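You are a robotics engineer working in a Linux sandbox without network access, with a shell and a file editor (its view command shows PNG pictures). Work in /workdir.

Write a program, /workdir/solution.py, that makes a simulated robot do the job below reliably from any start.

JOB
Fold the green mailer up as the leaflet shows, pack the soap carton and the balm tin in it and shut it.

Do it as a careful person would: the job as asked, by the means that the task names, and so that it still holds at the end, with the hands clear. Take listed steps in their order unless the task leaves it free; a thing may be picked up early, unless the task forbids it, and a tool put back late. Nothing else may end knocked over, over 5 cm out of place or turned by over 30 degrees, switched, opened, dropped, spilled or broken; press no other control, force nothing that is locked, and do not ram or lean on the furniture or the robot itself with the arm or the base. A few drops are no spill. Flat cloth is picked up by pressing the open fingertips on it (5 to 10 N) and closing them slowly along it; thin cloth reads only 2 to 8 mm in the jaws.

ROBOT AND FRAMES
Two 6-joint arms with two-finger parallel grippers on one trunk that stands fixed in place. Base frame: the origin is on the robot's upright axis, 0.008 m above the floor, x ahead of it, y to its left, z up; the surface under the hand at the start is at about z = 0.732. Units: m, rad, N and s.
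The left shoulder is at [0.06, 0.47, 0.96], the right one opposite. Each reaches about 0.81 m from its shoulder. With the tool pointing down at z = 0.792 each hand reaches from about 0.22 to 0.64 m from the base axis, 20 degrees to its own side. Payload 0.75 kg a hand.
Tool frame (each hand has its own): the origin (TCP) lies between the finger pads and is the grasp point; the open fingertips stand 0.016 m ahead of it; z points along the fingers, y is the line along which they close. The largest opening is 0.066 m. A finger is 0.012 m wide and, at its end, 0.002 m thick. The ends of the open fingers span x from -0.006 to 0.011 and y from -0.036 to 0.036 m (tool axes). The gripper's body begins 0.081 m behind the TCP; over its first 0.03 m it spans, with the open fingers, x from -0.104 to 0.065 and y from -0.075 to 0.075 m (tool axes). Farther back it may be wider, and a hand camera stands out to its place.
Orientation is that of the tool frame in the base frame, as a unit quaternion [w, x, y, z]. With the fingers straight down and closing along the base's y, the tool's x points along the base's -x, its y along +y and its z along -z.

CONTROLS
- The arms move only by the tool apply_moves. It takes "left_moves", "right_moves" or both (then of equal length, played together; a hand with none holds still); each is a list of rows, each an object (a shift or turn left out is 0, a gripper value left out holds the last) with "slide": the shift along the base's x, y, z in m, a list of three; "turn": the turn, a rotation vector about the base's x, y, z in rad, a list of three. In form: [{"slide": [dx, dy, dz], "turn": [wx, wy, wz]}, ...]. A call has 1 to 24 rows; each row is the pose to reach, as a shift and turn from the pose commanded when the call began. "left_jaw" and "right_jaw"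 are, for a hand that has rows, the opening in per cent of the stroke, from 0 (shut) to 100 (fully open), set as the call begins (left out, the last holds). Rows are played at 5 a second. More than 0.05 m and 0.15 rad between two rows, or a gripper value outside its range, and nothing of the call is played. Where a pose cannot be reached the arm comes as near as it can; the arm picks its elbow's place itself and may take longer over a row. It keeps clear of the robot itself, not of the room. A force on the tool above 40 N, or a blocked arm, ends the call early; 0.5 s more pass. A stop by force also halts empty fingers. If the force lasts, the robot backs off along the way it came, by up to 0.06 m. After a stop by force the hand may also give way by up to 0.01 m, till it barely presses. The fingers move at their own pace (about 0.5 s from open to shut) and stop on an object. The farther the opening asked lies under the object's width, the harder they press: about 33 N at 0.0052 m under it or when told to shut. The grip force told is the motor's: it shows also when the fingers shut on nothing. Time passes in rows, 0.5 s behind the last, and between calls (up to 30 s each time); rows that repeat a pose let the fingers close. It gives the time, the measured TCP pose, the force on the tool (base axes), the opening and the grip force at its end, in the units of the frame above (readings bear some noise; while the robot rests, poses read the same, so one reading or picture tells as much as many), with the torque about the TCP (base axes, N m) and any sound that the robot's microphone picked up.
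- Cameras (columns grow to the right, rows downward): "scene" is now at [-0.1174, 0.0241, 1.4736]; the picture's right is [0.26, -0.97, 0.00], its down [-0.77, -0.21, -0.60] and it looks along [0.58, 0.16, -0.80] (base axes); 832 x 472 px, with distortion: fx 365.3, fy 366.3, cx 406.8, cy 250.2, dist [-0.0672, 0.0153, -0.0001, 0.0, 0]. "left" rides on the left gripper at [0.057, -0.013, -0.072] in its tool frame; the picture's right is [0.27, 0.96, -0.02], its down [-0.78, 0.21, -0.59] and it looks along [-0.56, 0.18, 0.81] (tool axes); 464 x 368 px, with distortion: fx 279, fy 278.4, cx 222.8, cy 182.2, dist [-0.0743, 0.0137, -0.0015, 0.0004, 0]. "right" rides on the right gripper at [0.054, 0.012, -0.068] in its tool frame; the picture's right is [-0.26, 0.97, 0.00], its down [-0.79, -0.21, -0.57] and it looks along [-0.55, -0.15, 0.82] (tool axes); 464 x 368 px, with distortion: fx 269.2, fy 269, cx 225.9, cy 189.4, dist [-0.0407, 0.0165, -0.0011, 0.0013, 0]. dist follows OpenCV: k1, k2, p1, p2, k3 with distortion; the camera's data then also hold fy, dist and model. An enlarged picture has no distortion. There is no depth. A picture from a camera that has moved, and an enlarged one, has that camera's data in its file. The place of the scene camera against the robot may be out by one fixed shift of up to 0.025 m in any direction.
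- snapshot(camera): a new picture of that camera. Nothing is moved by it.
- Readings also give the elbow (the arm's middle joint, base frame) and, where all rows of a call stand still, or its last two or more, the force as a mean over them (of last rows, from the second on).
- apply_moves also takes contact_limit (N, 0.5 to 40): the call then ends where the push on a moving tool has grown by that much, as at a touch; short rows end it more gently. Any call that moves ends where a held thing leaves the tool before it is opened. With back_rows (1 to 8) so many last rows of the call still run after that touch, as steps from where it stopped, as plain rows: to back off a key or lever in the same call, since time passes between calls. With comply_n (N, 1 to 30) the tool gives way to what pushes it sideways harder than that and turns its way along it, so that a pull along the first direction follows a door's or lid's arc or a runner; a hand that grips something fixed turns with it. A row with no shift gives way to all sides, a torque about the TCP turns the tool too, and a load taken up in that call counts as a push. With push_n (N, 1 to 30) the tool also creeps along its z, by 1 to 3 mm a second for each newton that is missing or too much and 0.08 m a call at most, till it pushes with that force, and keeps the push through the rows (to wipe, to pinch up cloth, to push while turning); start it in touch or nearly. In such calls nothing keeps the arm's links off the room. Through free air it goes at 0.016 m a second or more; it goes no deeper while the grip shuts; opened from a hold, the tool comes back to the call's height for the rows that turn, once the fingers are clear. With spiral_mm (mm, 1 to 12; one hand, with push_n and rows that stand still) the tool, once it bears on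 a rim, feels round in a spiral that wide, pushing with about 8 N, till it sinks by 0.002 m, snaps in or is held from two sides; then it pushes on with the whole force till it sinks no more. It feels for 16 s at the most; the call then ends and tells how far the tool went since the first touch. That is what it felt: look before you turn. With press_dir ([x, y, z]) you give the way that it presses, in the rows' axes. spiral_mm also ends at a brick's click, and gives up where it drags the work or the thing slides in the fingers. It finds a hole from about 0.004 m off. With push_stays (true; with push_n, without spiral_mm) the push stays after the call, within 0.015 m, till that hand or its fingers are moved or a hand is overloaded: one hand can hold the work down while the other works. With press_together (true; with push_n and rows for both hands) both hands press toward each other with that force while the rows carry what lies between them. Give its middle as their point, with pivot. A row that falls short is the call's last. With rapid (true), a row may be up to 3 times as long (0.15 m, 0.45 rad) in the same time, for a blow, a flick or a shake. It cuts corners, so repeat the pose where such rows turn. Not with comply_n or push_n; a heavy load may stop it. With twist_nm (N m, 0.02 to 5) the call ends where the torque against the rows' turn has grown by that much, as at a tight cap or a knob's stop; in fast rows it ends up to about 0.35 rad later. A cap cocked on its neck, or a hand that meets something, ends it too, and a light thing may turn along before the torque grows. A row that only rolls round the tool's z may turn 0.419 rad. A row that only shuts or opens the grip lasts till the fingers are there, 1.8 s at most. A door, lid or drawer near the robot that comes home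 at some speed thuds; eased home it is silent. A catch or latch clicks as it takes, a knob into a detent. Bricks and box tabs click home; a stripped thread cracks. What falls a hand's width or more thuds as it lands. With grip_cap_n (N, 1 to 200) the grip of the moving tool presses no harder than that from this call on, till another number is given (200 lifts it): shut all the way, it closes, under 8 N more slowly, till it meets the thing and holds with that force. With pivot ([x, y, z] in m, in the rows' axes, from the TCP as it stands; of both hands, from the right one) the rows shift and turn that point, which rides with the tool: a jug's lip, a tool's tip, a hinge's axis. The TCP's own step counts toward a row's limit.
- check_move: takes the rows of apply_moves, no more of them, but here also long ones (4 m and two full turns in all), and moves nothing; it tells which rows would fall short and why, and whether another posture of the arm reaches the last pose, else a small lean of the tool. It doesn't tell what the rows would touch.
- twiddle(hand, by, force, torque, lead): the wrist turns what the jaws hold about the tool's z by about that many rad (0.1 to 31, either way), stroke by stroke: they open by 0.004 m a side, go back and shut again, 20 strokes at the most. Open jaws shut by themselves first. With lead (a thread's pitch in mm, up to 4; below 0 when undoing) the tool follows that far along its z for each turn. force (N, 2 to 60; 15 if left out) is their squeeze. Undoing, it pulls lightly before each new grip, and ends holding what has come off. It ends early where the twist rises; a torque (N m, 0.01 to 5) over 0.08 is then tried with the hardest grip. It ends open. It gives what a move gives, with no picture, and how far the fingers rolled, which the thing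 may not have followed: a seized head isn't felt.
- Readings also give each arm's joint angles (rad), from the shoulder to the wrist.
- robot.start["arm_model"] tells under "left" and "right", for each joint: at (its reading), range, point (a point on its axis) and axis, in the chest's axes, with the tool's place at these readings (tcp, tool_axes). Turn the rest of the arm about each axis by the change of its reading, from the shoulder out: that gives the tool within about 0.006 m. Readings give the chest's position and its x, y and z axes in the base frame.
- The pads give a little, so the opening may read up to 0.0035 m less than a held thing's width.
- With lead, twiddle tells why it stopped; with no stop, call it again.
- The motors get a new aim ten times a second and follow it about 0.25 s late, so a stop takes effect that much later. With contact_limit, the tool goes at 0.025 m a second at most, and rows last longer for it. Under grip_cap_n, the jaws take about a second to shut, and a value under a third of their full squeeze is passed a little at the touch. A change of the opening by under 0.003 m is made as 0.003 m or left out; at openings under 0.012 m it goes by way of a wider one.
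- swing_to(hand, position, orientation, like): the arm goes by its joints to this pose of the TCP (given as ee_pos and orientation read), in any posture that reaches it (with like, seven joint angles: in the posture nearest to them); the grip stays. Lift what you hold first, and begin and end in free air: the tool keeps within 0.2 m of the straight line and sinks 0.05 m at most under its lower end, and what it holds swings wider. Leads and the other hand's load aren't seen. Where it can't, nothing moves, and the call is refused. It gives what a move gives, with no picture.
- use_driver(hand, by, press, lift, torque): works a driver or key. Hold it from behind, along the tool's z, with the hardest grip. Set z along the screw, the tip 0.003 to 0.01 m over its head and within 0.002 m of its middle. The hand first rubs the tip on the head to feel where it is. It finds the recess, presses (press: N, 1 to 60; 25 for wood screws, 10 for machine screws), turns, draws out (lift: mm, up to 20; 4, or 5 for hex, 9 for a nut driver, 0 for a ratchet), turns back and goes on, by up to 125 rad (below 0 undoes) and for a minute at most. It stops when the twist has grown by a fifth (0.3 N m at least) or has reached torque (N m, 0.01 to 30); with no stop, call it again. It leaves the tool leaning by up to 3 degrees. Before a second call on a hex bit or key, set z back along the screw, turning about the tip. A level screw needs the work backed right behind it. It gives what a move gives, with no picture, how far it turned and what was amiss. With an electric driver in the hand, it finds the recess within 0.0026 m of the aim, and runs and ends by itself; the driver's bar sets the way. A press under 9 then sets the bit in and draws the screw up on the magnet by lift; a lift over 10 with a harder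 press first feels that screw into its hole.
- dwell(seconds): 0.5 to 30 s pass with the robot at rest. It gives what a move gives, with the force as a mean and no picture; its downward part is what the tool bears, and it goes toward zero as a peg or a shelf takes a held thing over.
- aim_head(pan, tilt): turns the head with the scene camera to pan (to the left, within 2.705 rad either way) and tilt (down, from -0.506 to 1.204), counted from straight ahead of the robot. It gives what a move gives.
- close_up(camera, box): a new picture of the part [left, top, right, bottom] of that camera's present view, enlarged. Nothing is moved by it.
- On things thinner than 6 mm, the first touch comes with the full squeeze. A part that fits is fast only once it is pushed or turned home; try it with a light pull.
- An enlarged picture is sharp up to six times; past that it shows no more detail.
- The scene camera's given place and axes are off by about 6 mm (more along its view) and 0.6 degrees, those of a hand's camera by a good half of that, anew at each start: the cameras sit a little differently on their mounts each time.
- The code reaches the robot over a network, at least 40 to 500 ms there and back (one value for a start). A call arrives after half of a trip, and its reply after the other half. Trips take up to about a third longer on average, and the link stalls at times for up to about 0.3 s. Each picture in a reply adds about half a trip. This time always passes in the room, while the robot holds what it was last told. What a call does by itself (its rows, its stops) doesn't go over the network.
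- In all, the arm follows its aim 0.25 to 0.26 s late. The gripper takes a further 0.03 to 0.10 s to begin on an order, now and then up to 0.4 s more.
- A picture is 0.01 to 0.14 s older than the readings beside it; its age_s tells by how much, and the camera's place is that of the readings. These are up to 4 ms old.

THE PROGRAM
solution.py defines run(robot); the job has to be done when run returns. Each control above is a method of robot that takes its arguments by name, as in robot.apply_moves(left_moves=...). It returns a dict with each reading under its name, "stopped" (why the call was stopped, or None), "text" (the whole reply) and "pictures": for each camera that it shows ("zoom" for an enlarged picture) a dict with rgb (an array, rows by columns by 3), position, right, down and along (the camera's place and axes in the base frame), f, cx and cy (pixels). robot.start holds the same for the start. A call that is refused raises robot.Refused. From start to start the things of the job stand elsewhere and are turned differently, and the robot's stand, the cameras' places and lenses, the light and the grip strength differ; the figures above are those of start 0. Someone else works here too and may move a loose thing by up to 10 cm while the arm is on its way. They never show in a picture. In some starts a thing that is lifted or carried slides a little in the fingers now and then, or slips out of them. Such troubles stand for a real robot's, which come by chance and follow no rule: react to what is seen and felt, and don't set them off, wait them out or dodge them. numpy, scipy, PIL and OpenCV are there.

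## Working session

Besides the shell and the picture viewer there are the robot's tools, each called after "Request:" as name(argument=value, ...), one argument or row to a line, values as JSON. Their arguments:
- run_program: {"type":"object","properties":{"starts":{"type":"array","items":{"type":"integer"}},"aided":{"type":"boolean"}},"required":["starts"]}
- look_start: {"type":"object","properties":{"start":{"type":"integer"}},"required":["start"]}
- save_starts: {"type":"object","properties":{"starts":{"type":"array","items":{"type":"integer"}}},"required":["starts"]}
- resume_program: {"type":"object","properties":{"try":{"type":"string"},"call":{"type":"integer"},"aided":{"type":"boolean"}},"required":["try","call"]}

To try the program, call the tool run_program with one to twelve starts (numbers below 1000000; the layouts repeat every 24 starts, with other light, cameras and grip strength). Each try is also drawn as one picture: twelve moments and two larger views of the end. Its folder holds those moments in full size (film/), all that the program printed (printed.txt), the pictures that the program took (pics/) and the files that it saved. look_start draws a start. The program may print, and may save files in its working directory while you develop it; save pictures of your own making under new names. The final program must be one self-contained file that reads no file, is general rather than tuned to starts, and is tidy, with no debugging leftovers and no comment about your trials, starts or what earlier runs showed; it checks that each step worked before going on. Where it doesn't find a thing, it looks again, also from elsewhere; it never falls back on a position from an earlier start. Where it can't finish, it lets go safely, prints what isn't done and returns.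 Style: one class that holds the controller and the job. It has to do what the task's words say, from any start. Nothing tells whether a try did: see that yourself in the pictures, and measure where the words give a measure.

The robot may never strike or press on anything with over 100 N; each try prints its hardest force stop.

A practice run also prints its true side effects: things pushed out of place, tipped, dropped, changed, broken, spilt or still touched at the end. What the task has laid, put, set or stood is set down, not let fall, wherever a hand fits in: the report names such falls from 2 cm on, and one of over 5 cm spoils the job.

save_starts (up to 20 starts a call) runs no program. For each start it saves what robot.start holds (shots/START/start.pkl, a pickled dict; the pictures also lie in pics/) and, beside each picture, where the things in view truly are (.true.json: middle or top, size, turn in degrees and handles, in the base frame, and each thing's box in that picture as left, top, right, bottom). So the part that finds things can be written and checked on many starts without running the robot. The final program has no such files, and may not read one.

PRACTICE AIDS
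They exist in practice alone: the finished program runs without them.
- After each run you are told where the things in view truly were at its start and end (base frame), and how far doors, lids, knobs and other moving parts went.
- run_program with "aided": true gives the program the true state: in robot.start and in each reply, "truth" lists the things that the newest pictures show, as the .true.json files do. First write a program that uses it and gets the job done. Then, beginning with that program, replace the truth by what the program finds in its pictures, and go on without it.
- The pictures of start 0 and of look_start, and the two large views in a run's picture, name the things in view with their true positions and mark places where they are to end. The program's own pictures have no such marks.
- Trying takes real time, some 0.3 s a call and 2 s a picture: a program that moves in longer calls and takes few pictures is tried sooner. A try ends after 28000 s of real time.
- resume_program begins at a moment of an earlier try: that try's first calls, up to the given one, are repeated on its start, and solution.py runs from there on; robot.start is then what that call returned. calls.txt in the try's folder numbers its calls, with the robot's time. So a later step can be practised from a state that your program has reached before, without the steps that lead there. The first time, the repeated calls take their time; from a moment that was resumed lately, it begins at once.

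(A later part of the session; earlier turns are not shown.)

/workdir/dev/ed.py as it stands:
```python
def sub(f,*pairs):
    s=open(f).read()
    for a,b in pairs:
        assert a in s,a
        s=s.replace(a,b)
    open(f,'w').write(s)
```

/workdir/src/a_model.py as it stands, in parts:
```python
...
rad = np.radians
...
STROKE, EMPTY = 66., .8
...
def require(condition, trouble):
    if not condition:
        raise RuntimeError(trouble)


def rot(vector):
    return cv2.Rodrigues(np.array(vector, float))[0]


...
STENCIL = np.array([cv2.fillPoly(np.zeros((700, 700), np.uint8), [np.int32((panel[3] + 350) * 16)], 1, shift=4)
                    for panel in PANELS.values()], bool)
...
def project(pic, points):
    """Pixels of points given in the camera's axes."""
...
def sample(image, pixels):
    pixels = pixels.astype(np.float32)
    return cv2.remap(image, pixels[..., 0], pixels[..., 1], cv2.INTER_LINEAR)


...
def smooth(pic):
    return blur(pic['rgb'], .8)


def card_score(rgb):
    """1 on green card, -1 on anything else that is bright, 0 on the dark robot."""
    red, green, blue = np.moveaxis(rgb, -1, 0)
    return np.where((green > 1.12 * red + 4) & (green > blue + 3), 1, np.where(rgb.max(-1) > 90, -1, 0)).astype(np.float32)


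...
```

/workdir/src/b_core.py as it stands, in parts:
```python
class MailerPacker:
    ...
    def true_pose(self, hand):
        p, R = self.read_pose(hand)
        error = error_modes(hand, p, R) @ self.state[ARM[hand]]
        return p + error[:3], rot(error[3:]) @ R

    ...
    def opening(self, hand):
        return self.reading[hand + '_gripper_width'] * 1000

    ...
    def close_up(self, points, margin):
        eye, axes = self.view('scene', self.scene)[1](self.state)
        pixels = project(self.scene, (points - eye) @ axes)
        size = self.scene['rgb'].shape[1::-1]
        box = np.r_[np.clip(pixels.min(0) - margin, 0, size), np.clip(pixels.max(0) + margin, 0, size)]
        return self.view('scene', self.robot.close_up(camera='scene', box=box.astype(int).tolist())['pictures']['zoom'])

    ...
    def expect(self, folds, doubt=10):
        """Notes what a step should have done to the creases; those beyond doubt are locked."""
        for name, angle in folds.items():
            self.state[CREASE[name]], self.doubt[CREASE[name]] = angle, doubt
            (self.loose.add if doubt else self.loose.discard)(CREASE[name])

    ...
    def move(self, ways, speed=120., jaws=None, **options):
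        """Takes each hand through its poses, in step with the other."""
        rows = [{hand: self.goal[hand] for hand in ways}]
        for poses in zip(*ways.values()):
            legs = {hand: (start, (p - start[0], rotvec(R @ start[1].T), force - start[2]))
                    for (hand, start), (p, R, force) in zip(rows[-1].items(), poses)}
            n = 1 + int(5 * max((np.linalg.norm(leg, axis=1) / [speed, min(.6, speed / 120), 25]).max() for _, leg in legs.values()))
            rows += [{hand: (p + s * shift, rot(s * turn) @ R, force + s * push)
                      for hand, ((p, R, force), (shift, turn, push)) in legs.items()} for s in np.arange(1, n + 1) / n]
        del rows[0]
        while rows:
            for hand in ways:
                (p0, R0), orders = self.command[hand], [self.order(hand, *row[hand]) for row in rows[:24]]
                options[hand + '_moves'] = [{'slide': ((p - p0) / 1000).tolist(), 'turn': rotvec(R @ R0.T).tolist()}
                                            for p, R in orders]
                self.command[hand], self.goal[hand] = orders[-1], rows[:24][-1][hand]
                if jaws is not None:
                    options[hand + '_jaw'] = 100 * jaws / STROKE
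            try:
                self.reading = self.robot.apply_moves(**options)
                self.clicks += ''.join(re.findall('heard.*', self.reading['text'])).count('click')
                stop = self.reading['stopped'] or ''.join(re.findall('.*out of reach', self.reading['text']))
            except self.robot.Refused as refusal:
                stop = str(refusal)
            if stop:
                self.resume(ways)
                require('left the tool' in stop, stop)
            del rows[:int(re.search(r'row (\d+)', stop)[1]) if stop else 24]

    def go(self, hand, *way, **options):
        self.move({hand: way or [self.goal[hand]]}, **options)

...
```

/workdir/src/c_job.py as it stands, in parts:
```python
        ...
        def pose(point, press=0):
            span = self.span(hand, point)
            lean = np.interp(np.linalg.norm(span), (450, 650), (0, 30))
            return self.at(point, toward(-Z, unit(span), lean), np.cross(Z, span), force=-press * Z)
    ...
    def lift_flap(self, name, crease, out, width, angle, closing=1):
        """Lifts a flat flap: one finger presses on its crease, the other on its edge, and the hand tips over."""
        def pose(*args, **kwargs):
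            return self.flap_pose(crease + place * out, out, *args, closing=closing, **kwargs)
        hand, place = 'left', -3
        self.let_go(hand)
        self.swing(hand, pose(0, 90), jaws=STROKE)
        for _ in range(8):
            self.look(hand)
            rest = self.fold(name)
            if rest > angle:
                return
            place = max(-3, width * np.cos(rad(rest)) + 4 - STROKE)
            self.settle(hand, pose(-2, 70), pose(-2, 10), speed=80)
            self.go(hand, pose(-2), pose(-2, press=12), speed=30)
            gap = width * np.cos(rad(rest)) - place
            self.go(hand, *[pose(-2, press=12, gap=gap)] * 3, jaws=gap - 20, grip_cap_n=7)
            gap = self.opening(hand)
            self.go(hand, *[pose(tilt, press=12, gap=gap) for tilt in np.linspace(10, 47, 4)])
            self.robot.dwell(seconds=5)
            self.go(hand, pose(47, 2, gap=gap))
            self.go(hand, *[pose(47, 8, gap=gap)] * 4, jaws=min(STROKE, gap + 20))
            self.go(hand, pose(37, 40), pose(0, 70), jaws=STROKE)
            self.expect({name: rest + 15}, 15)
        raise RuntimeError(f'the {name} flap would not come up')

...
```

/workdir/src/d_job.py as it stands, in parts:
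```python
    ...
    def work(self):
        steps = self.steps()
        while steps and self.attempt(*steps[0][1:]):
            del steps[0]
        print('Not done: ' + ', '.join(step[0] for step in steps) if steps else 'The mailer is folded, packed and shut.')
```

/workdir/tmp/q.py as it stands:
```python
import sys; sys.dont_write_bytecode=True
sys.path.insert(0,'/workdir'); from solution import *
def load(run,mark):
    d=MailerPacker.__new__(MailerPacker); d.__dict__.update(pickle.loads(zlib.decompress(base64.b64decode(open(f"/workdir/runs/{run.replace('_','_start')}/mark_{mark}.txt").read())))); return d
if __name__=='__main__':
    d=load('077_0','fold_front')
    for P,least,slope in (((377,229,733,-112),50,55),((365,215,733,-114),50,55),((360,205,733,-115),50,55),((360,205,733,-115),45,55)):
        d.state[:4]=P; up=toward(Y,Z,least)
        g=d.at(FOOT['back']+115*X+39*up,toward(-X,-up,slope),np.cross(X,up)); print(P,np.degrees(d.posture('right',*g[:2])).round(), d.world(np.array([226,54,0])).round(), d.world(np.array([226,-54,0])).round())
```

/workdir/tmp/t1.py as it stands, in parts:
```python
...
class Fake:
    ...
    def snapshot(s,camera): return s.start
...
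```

```bash
cd /workdir && python3 - <<'EOF'
import sys; sys.path.insert(0,'dev'); sys.dont_write_bytecode=True
from ed import sub
sub('src/c_job.py',
("""            self.go(hand, pose(-2), pose(-2, press=12), speed=30)
            gap = width * np.cos(rad(rest)) - place
            self.go(hand, *[pose(-2, press=12, gap=gap)] * 3, jaws=gap - 20, grip_cap_n=7)
            gap = self.opening(hand)
            self.go(hand, *[pose(tilt, press=12, gap=gap) for tilt in np.linspace(10, 47, 4)])
            self.robot.dwell(seconds=5)
            self.go(hand, pose(47, 2, gap=gap))
            self.go(hand, *[pose(47, 8, gap=gap)] * 4, jaws=min(STROKE, gap + 20))
            self.go(hand, pose(37, 40), pose(0, 70), jaws=STROKE)
            self.expect({name: rest + 15}, 15)
""","""            self.go(hand, pose(-2), pose(-2, press=11), speed=30)
            crease = crease + np.clip(self.true_pose(hand)[0] - self.goal[hand][0], -3, 3) * Z
            gap = width * np.cos(rad(rest)) - place
            self.go(hand, *[pose(-2, press=11, gap=gap)] * 3, jaws=gap - 20, grip_cap_n=7)
            gap = self.opening(hand)
            try:
                self.go(hand, *[pose(tilt, press=11, gap=gap) for tilt in np.linspace(10, 47, 4)])
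                self.robot.dwell(seconds=5)
            finally:
                self.expect({name: rest + 15}, 15)
                self.go(hand, pose(47, 2, gap=gap))
                self.go(hand, *[pose(47, 8, gap=gap)] * 4, jaws=min(STROKE, gap + 20))
                self.go(hand, pose(37, 40), pose(0, 70), jaws=STROKE)
"""))
sub('src/b_core.py',
("""                require('left the tool' in stop, stop)
            del rows[:int(re.search(r'row (\\d+)', stop)[1]) if stop else 24]
""","""                require('left the tool' in stop, stop)
                rest = rows[int(re.search(r'row (\\d+)', stop)[1]) - 1:]
                return self.move({hand: [row[hand] for row in rest] for hand in ways}, speed, **options)
            del rows[:24]
"""))
EOF
ls shots; python3 - <<'EOF'
import json,cv2,numpy as np
ims=[]
for i in range(14):
    t=json.load(open(f'/workdir/shots/{i}/pics/000_scene.true.json'))['things']
    if i==0: print([x['name'] for x in t if 'mailer' not in x['name']])
    ims.append(cv2.resize(cv2.imread(f'/workdir/shots/{i}/pics/000_scene.png'),(520,295),interpolation=cv2.INTER_AREA))
ims.append(0*ims[0])
cv2.imwrite('/workdir/tmp/m.png',np.vstack([np.hstack(ims[i:i+3]) for i in range(0,15,3)]))
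EOF
```

```text
0
1
10
11
12
13
2
3
4
5
6
7
8
9
['soap carton', 'balm tin', 'order board']
```

View /workdir/tmp/m.png

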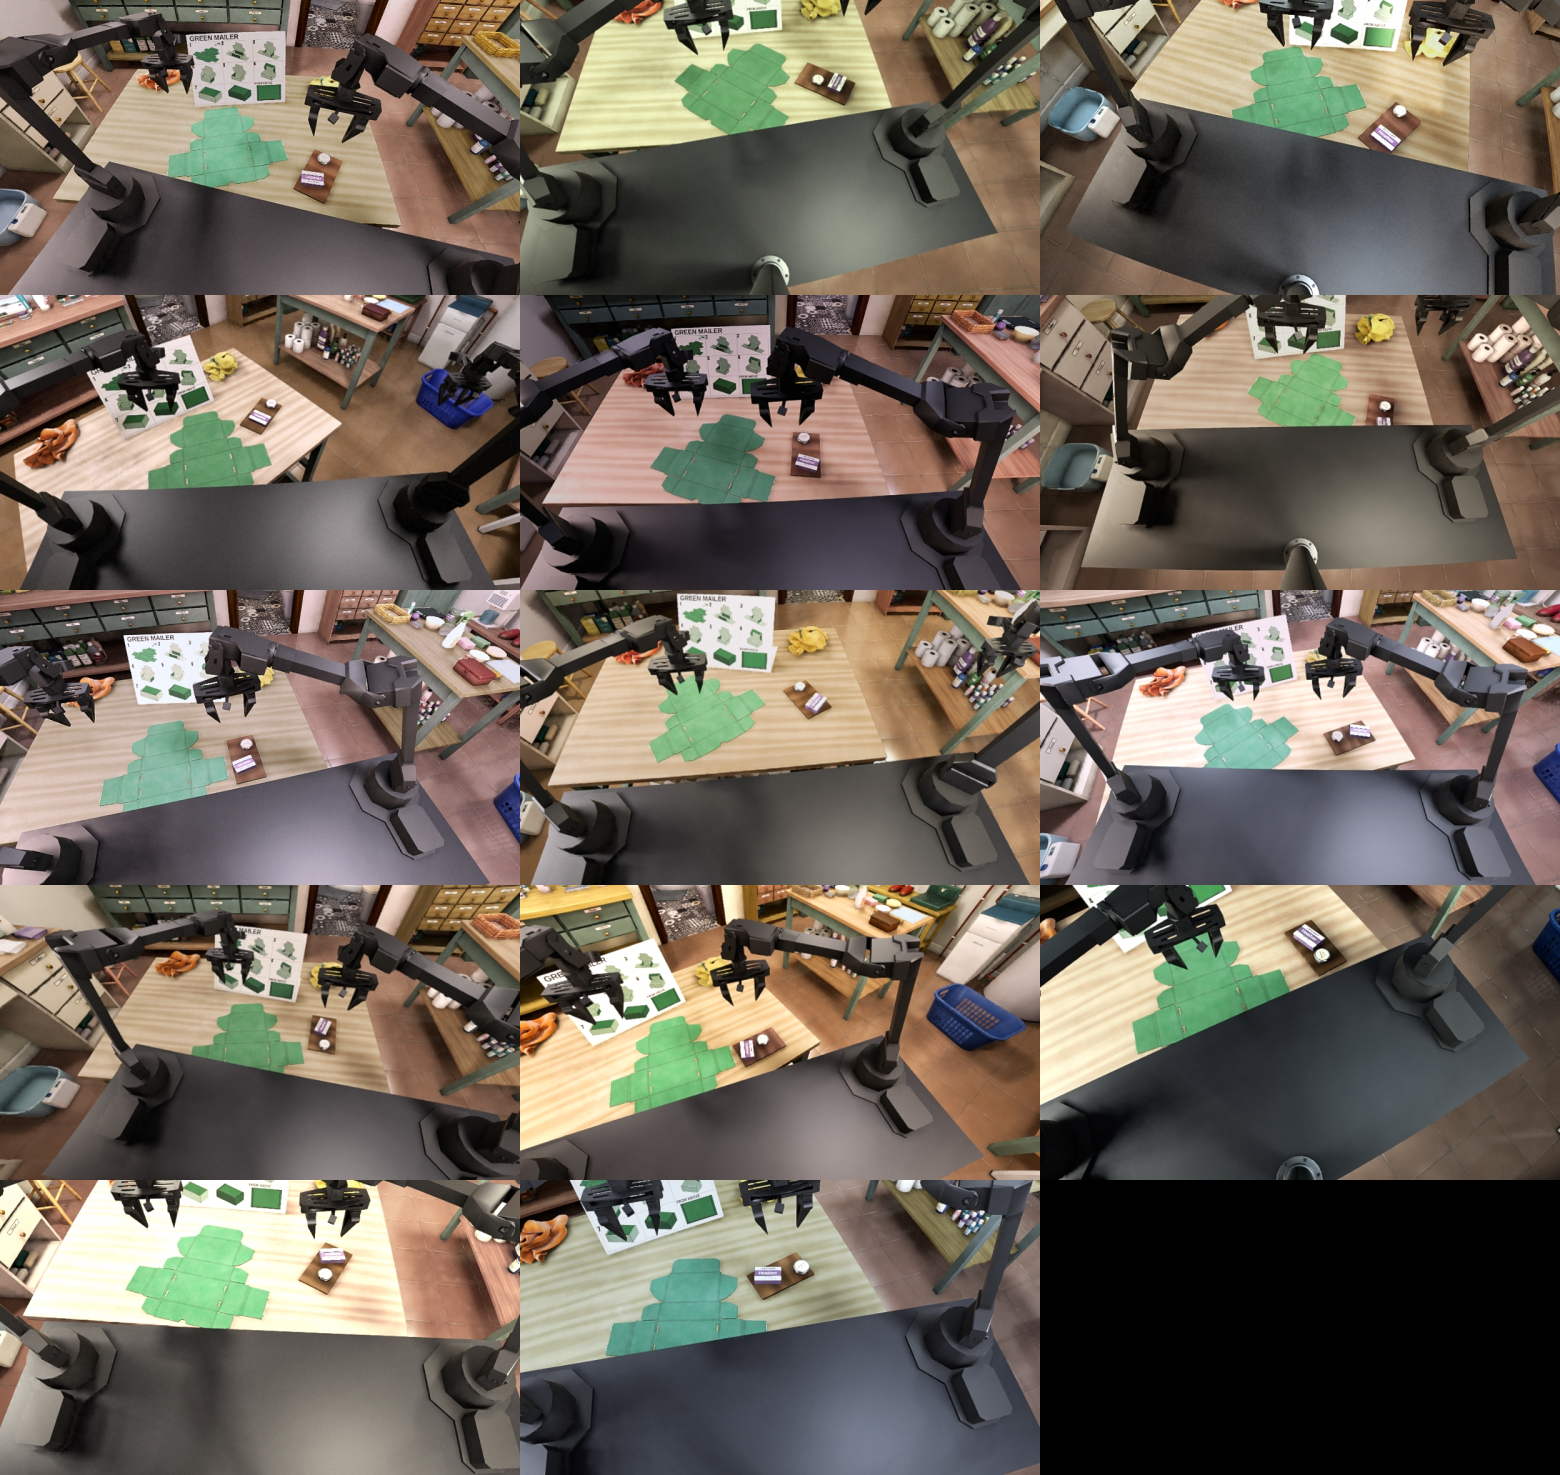

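Request:
save_starts(
  starts=[24,25,26,27,28,29,30,31,32,33,34,35,36,37,48,49,50,51,52,53],
)

```text
shots/24: start.pkl, pics/000_scene.true.json, pics/000_right.true.json, pics/000_left.true.json
shots/25: start.pkl, pics/000_scene.true.json, pics/000_right.true.json, pics/000_left.true.json
shots/26: start.pkl, pics/000_scene.true.json, pics/000_right.true.json, pics/000_left.true.json
shots/27: start.pkl, pics/000_scene.true.json, pics/000_right.true.json, pics/000_left.true.json
shots/28: start.pkl, pics/000_scene.true.json, pics/000_right.true.json, pics/000_left.true.json
shots/29: start.pkl, pics/000_scene.true.json, pics/000_right.true.json, pics/000_left.true.json
shots/30: start.pkl, pics/000_scene.true.json, pics/000_right.true.json, pics/000_left.true.json
shots/31: start.pkl, pics/000_scene.true.json, pics/000_right.true.json, pics/000_left.true.json
shots/32: start.pkl, pics/000_scene.true.json, pics/000_right.true.json, pics/000_left.true.json
shots/33: start.pkl, pics/000_scene.true.json, pics/000_right.true.json, pics/000_left.true.json
shots/34: start.pkl, pics/000_scene.true.json, pics/000_right.true.json, pics/000_left.true.json
shots/35: start.pkl, pics/000_scene.true.json, pics/000_right.true.json, pics/000_left.true.json
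shots/36: start.pkl, pics/000_scene.true.json, pics/000_right.true.json, pics/000_left.true.json
shots/37: start.pkl, pics/000_scene.true.json, pics/000_right.true.json, pics/000_left.true.json
shots/48: start.pkl, pics/000_scene.true.json, pics/000_right.true.json, pics/000_left.true.json
shots/49: start.pkl, pics/000_scene.true.json, pics/000_right.true.json, pics/000_left.true.json
shots/50: start.pkl, pics/000_scene.true.json, pics/000_right.true.json, pics/000_left.true.json
shots/51: start.pkl, pics/000_scene.true.json, pics/000_right.true.json, pics/000_left.true.json
shots/52: start.pkl, pics/000_scene.true.json, pics/000_right.true.json, pics/000_left.true.json
shots/53: start.pkl, pics/000_scene.true.json, pics/000_right.true.json, pics/000_left.true.json
```

Request:
save_starts(
  starts=[54,55,56,57,58,59,60,61,72,73,74,75,76,77,78,79,80,81,82,83],
)

```text
shots/54: start.pkl, pics/000_scene.true.json, pics/000_right.true.json, pics/000_left.true.json
shots/55: start.pkl, pics/000_scene.true.json, pics/000_right.true.json, pics/000_left.true.json
shots/56: start.pkl, pics/000_scene.true.json, pics/000_right.true.json, pics/000_left.true.json
shots/57: start.pkl, pics/000_scene.true.json, pics/000_right.true.json, pics/000_left.true.json
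shots/58: start.pkl, pics/000_scene.true.json, pics/000_right.true.json, pics/000_left.true.json
shots/59: start.pkl, pics/000_scene.true.json, pics/000_right.true.json, pics/000_left.true.json
shots/60: start.pkl, pics/000_scene.true.json, pics/000_right.true.json, pics/000_left.true.json
shots/61: start.pkl, pics/000_scene.true.json, pics/000_right.true.json, pics/000_left.true.json
shots/72: start.pkl, pics/000_scene.true.json, pics/000_right.true.json, pics/000_left.true.json
shots/73: start.pkl, pics/000_scene.true.json, pics/000_right.true.json, pics/000_left.true.json
shots/74: start.pkl, pics/000_scene.true.json, pics/000_right.true.json, pics/000_left.true.json
shots/75: start.pkl, pics/000_scene.true.json, pics/000_right.true.json, pics/000_left.true.json
shots/76: start.pkl, pics/000_scene.true.json, pics/000_right.true.json, pics/000_left.true.json
shots/77: start.pkl, pics/000_scene.true.json, pics/000_right.true.json, pics/000_left.true.json
shots/78: start.pkl, pics/000_scene.true.json, pics/000_right.true.json, pics/000_left.true.json
shots/79: start.pkl, pics/000_scene.true.json, pics/000_right.true.json, pics/000_left.true.json
shots/80: start.pkl, pics/000_scene.true.json, pics/000_right.true.json, pics/000_left.true.json
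shots/81: start.pkl, pics/000_scene.true.json, pics/000_right.true.json, pics/000_left.true.json
shots/82: start.pkl, pics/000_scene.true.json, pics/000_right.true.json, pics/000_left.true.json
shots/83: start.pkl, pics/000_scene.true.json, pics/000_right.true.json, pics/000_left.true.json
```

Request:
save_starts(
  starts=[84,85,96,97,98,99,100,101,102,103,104,105,106,107,108,109,120,121,122,133],
)

```text
shots/84: start.pkl, pics/000_scene.true.json, pics/000_right.true.json, pics/000_left.true.json
shots/85: start.pkl, pics/000_scene.true.json, pics/000_right.true.json, pics/000_left.true.json
shots/96: start.pkl, pics/000_scene.true.json, pics/000_right.true.json, pics/000_left.true.json
shots/97: start.pkl, pics/000_scene.true.json, pics/000_right.true.json, pics/000_left.true.json
shots/98: start.pkl, pics/000_scene.true.json, pics/000_right.true.json, pics/000_left.true.json
shots/99: start.pkl, pics/000_scene.true.json, pics/000_right.true.json, pics/000_left.true.json
shots/100: start.pkl, pics/000_scene.true.json, pics/000_right.true.json, pics/000_left.true.json
shots/101: start.pkl, pics/000_scene.true.json, pics/000_right.true.json, pics/000_left.true.json
shots/102: start.pkl, pics/000_scene.true.json, pics/000_right.true.json, pics/000_left.true.json
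shots/103: start.pkl, pics/000_scene.true.json, pics/000_right.true.json, pics/000_left.true.json
shots/104: start.pkl, pics/000_scene.true.json, pics/000_right.true.json, pics/000_left.true.json
shots/105: start.pkl, pics/000_scene.true.json, pics/000_right.true.json, pics/000_left.true.json
shots/106: start.pkl, pics/000_scene.true.json, pics/000_right.true.json, pics/000_left.true.json
shots/107: start.pkl, pics/000_scene.true.json, pics/000_right.true.json, pics/000_left.true.json
shots/108: start.pkl, pics/000_scene.true.json, pics/000_right.true.json, pics/000_left.true.json
shots/109: start.pkl, pics/000_scene.true.json, pics/000_right.true.json, pics/000_left.true.json
shots/120: start.pkl, pics/000_scene.true.json, pics/000_right.true.json, pics/000_left.true.json
shots/121: start.pkl, pics/000_scene.true.json, pics/000_right.true.json, pics/000_left.true.json
shots/122: start.pkl, pics/000_scene.true.json, pics/000_right.true.json, pics/000_left.true.json
shots/133: start.pkl, pics/000_scene.true.json, pics/000_right.true.json, pics/000_left.true.json
```

```bash
cd /workdir && cat jobs/p1.py; ./mk a1; cat > tmp/col.py <<'EOF'
from q import *
import json,glob,os
rows=[]
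for i in sorted(map(int,os.listdir('/workdir/shots'))):
    s=pickle.load(open(f'/workdir/shots/{i}/start.pkl','rb'))
    T={t['name']:t for t in json.load(open(f'/workdir/shots/{i}/pics/000_scene.true.json'))['things']}
    m=T['green mailer']; pose=np.r_[np.array(m['centre'])*1000,m['yaw']]; R=rot(Z*rad(pose[3]))
    y,x=np.mgrid[-130:290:6,-260:260:6]; S=cv2.erode(STENCIL.any(0).astype(np.uint8),np.ones((41,41)))[y+350,x+350]>0; O=cv2.dilate(STENCIL.any(0).astype(np.uint8),np.ones((61,61)))[y+350,x+350]==0
    P=np.dstack([x,y,0*x])@R.T+pose[:3]
    for cam,pic in s['pictures'].items():
        eye,axes=np.array(pic['position'])*1000,np.c_[pic['right'],pic['down'],pic['along']]
        rgb=sample(smooth(pic),project(pic,(P-eye)@axes)); ok=(rgb.max(2)>70)&(P[...,0]>250)
        a,b=rgb[ok&S],rgb[ok&O]
        a=a[a[:,1]>1.15*a[:,0]]
        if len(a)<60 or len(b)<60: continue
        b=b[np.argsort(b[:,1]/(b[:,0]+1))[:len(b)//2]]
        a,b=np.median(a,0),np.median(b,0)
        rows.append((i,cam,a,b))
f=lambda r:'%d %s card %s table %s'%(r[0],r[1][0],r[2].round().astype(int),r[3].round().astype(int))
print(len(rows))
for name,key in (('card g-b',lambda r:r[2][1]/r[2][2]),('card g/r',lambda r:r[2][1]/r[2][0]),('table g/r',lambda r:-r[3][1]/r[3][0]),('table dark',lambda r:r[3].max())):
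    print(name); [print('  %.2f'%key(r),f(r)) for r in sorted(rows,key=key)[:6]]
EOF
cd tmp; python3 col.py
```

```text
def job(d):
    for n in BERTH:
        try: d.pack(n)
        except RuntimeError as e: d.P('!', e); d.recover()
    d.find_item(SOAP)
210
card g-b
  1.07 48 s card [139 198 184] table [226 217 198]
  1.08 13 r card [ 94 155 143] table [136  99  80]
  1.09 8 s card [140 200 183] table [250 224 210]
  1.12 13 s card [ 94 164 146] table [176 176 152]
  1.13 8 l card [104 175 156] table [219 204 174]
  1.13 48 r card [137 200 178] table [218 220 179]
card g/r
  1.20 55 r card [159 190 145] table [93 74 66]
  1.29 104 r card [175 227 176] table [78 68 58]
  1.32 77 r card [118 155 117] table [171 141 113]
  1.35 55 s card [131 178 137] table [194 180 141]
  1.36 97 s card [119 162 121] table [180 157 132]
  1.36 109 s card [139 190 145] table [223 190 139]
table g/r
  -1.04 59 l card [ 74 147 101] table [161 167 127]
  -1.04 8 r card [119 197 169] table [216 224 187]
  -1.03 28 l card [116 202 148] table [214 219 177]
  -1.02 48 l card [103 176 144] table [199 204 150]
  -1.02 84 s card [120 185 132] table [194 197 139]
  -1.01 48 r card [137 200 178] table [218 220 179]
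table dark
  78.02 104 r card [175 227 176] table [78 68 58]
  92.62 55 r card [159 190 145] table [93 74 66]
  121.15 49 r card [114 199 150] table [121  99  84]
  125.32 50 r card [115 181 123] table [125  93  68]
  128.61 26 r card [100 175 131] table [129  98  75]
  131.48 33 l card [ 59 115  85] table [131 129  88]
```

```bash
cd /workdir && ls runs | tail -3 && grep -n "press=11" src/c_job.py | head -3 && cat > tmp/col2.py <<'EOF'
from q import *
ims=[]
for i,cam in ((48,'scene'),(13,'right'),(55,'right'),(104,'right'),(77,'right'),(59,'left'),(28,'left'),(55,'scene')):
    pic=pickle.load(open(f'/workdir/shots/{i}/start.pkl','rb'))['pictures'][cam]
    c=card_score(smooth(pic)); im=pic['rgb'][...,::-1].copy(); m=np.uint8(np.dstack([c<0,c>0,c<0])*[120,255,120])
    im,m=(cv2.resize(a,(380,280),interpolation=cv2.INTER_AREA) for a in (im,m)); cv2.putText(im,f'{i} {cam}',(5,18),0,.6,(0,255,255),2); ims.append(np.hstack([im,m]))
cv2.imwrite('m.png',np.vstack([np.hstack(ims[i:i+2]) for i in range(0,8,2)]))
EOF
cd tmp && python3 col2.py
```

```text
083_start2
083_start5
083_start9
129:            self.go(hand, pose(-2), pose(-2, press=11), speed=30)
132:            self.go(hand, *[pose(-2, press=11, gap=gap)] * 3, jaws=gap - 20, grip_cap_n=7)
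135:                self.go(hand, *[pose(tilt, press=11, gap=gap) for tilt in np.linspace(10, 47, 4)])
```

View /workdir/tmp/m.png

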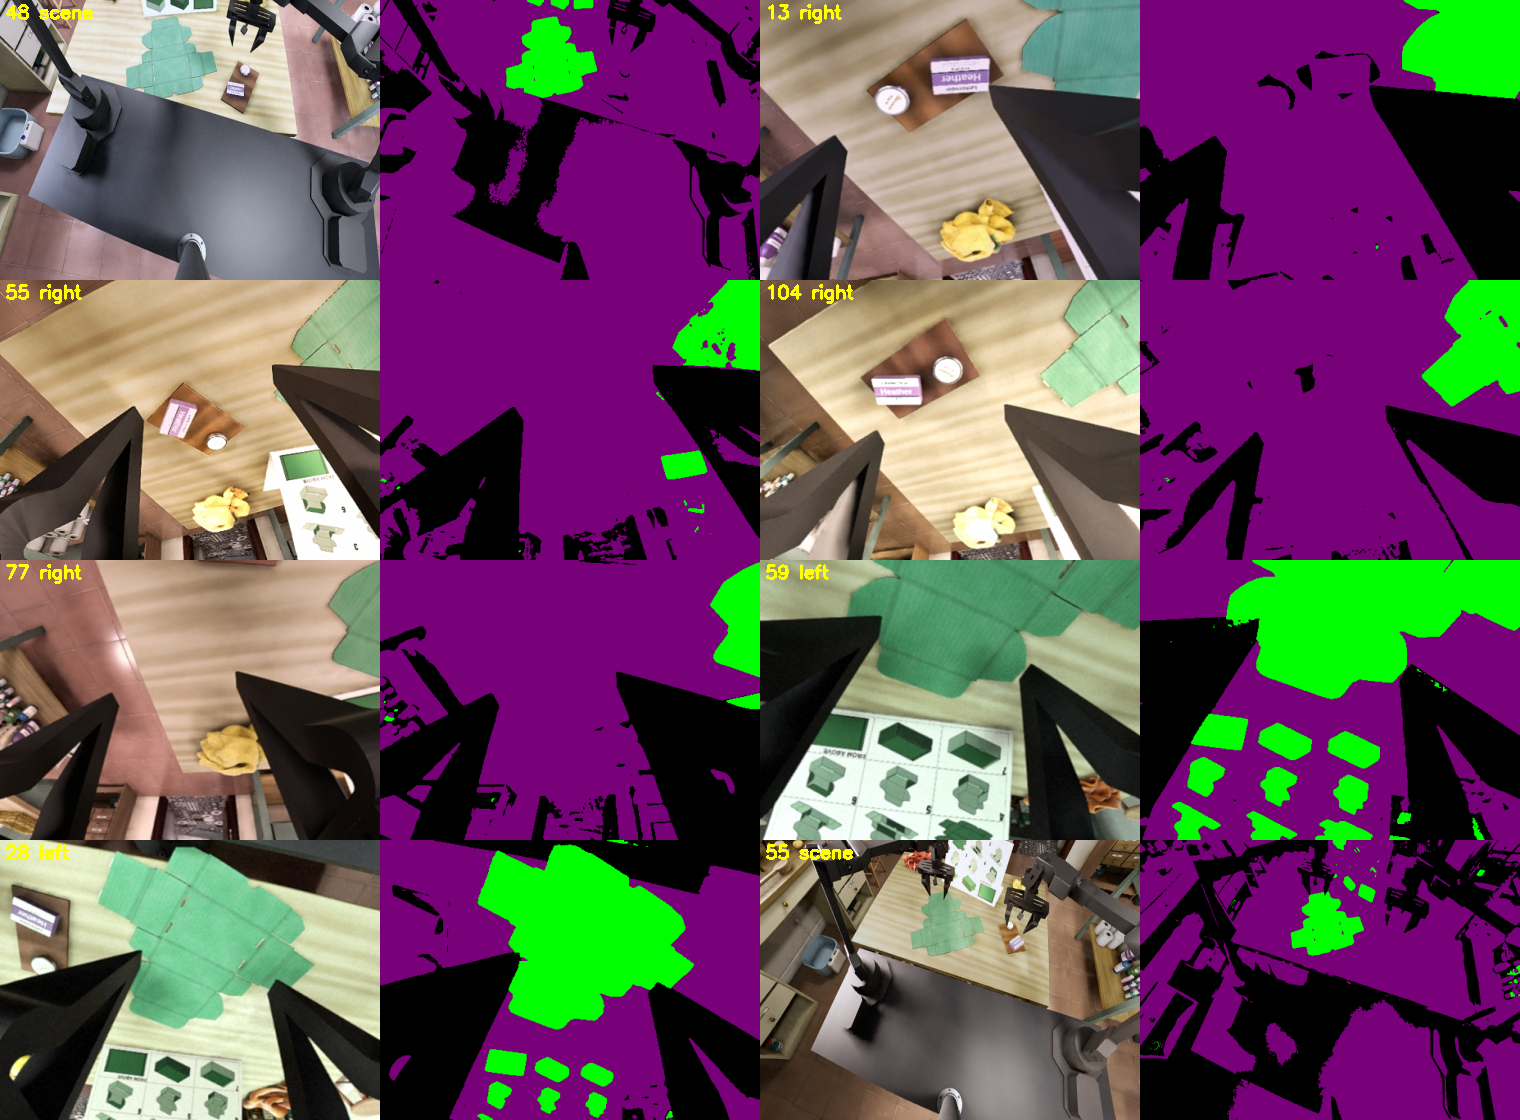

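```bash
cd /workdir && cat > jobs/a2.py <<'EOF'
def job(d):
    d.work()
    d.robot.aim_head(pan=.15, tilt=.65)
    d.scene = d.robot.snapshot(camera='scene')['pictures']['scene']
    pic = d.close_up(np.array([*product((560, 800), (-220, 480), (730, 1050))]), 0)[0]
    cv2.imwrite('leaflet.jpg', pic['rgb'][..., ::-1])
EOF
./mk a2
```

```text
(no output)
```

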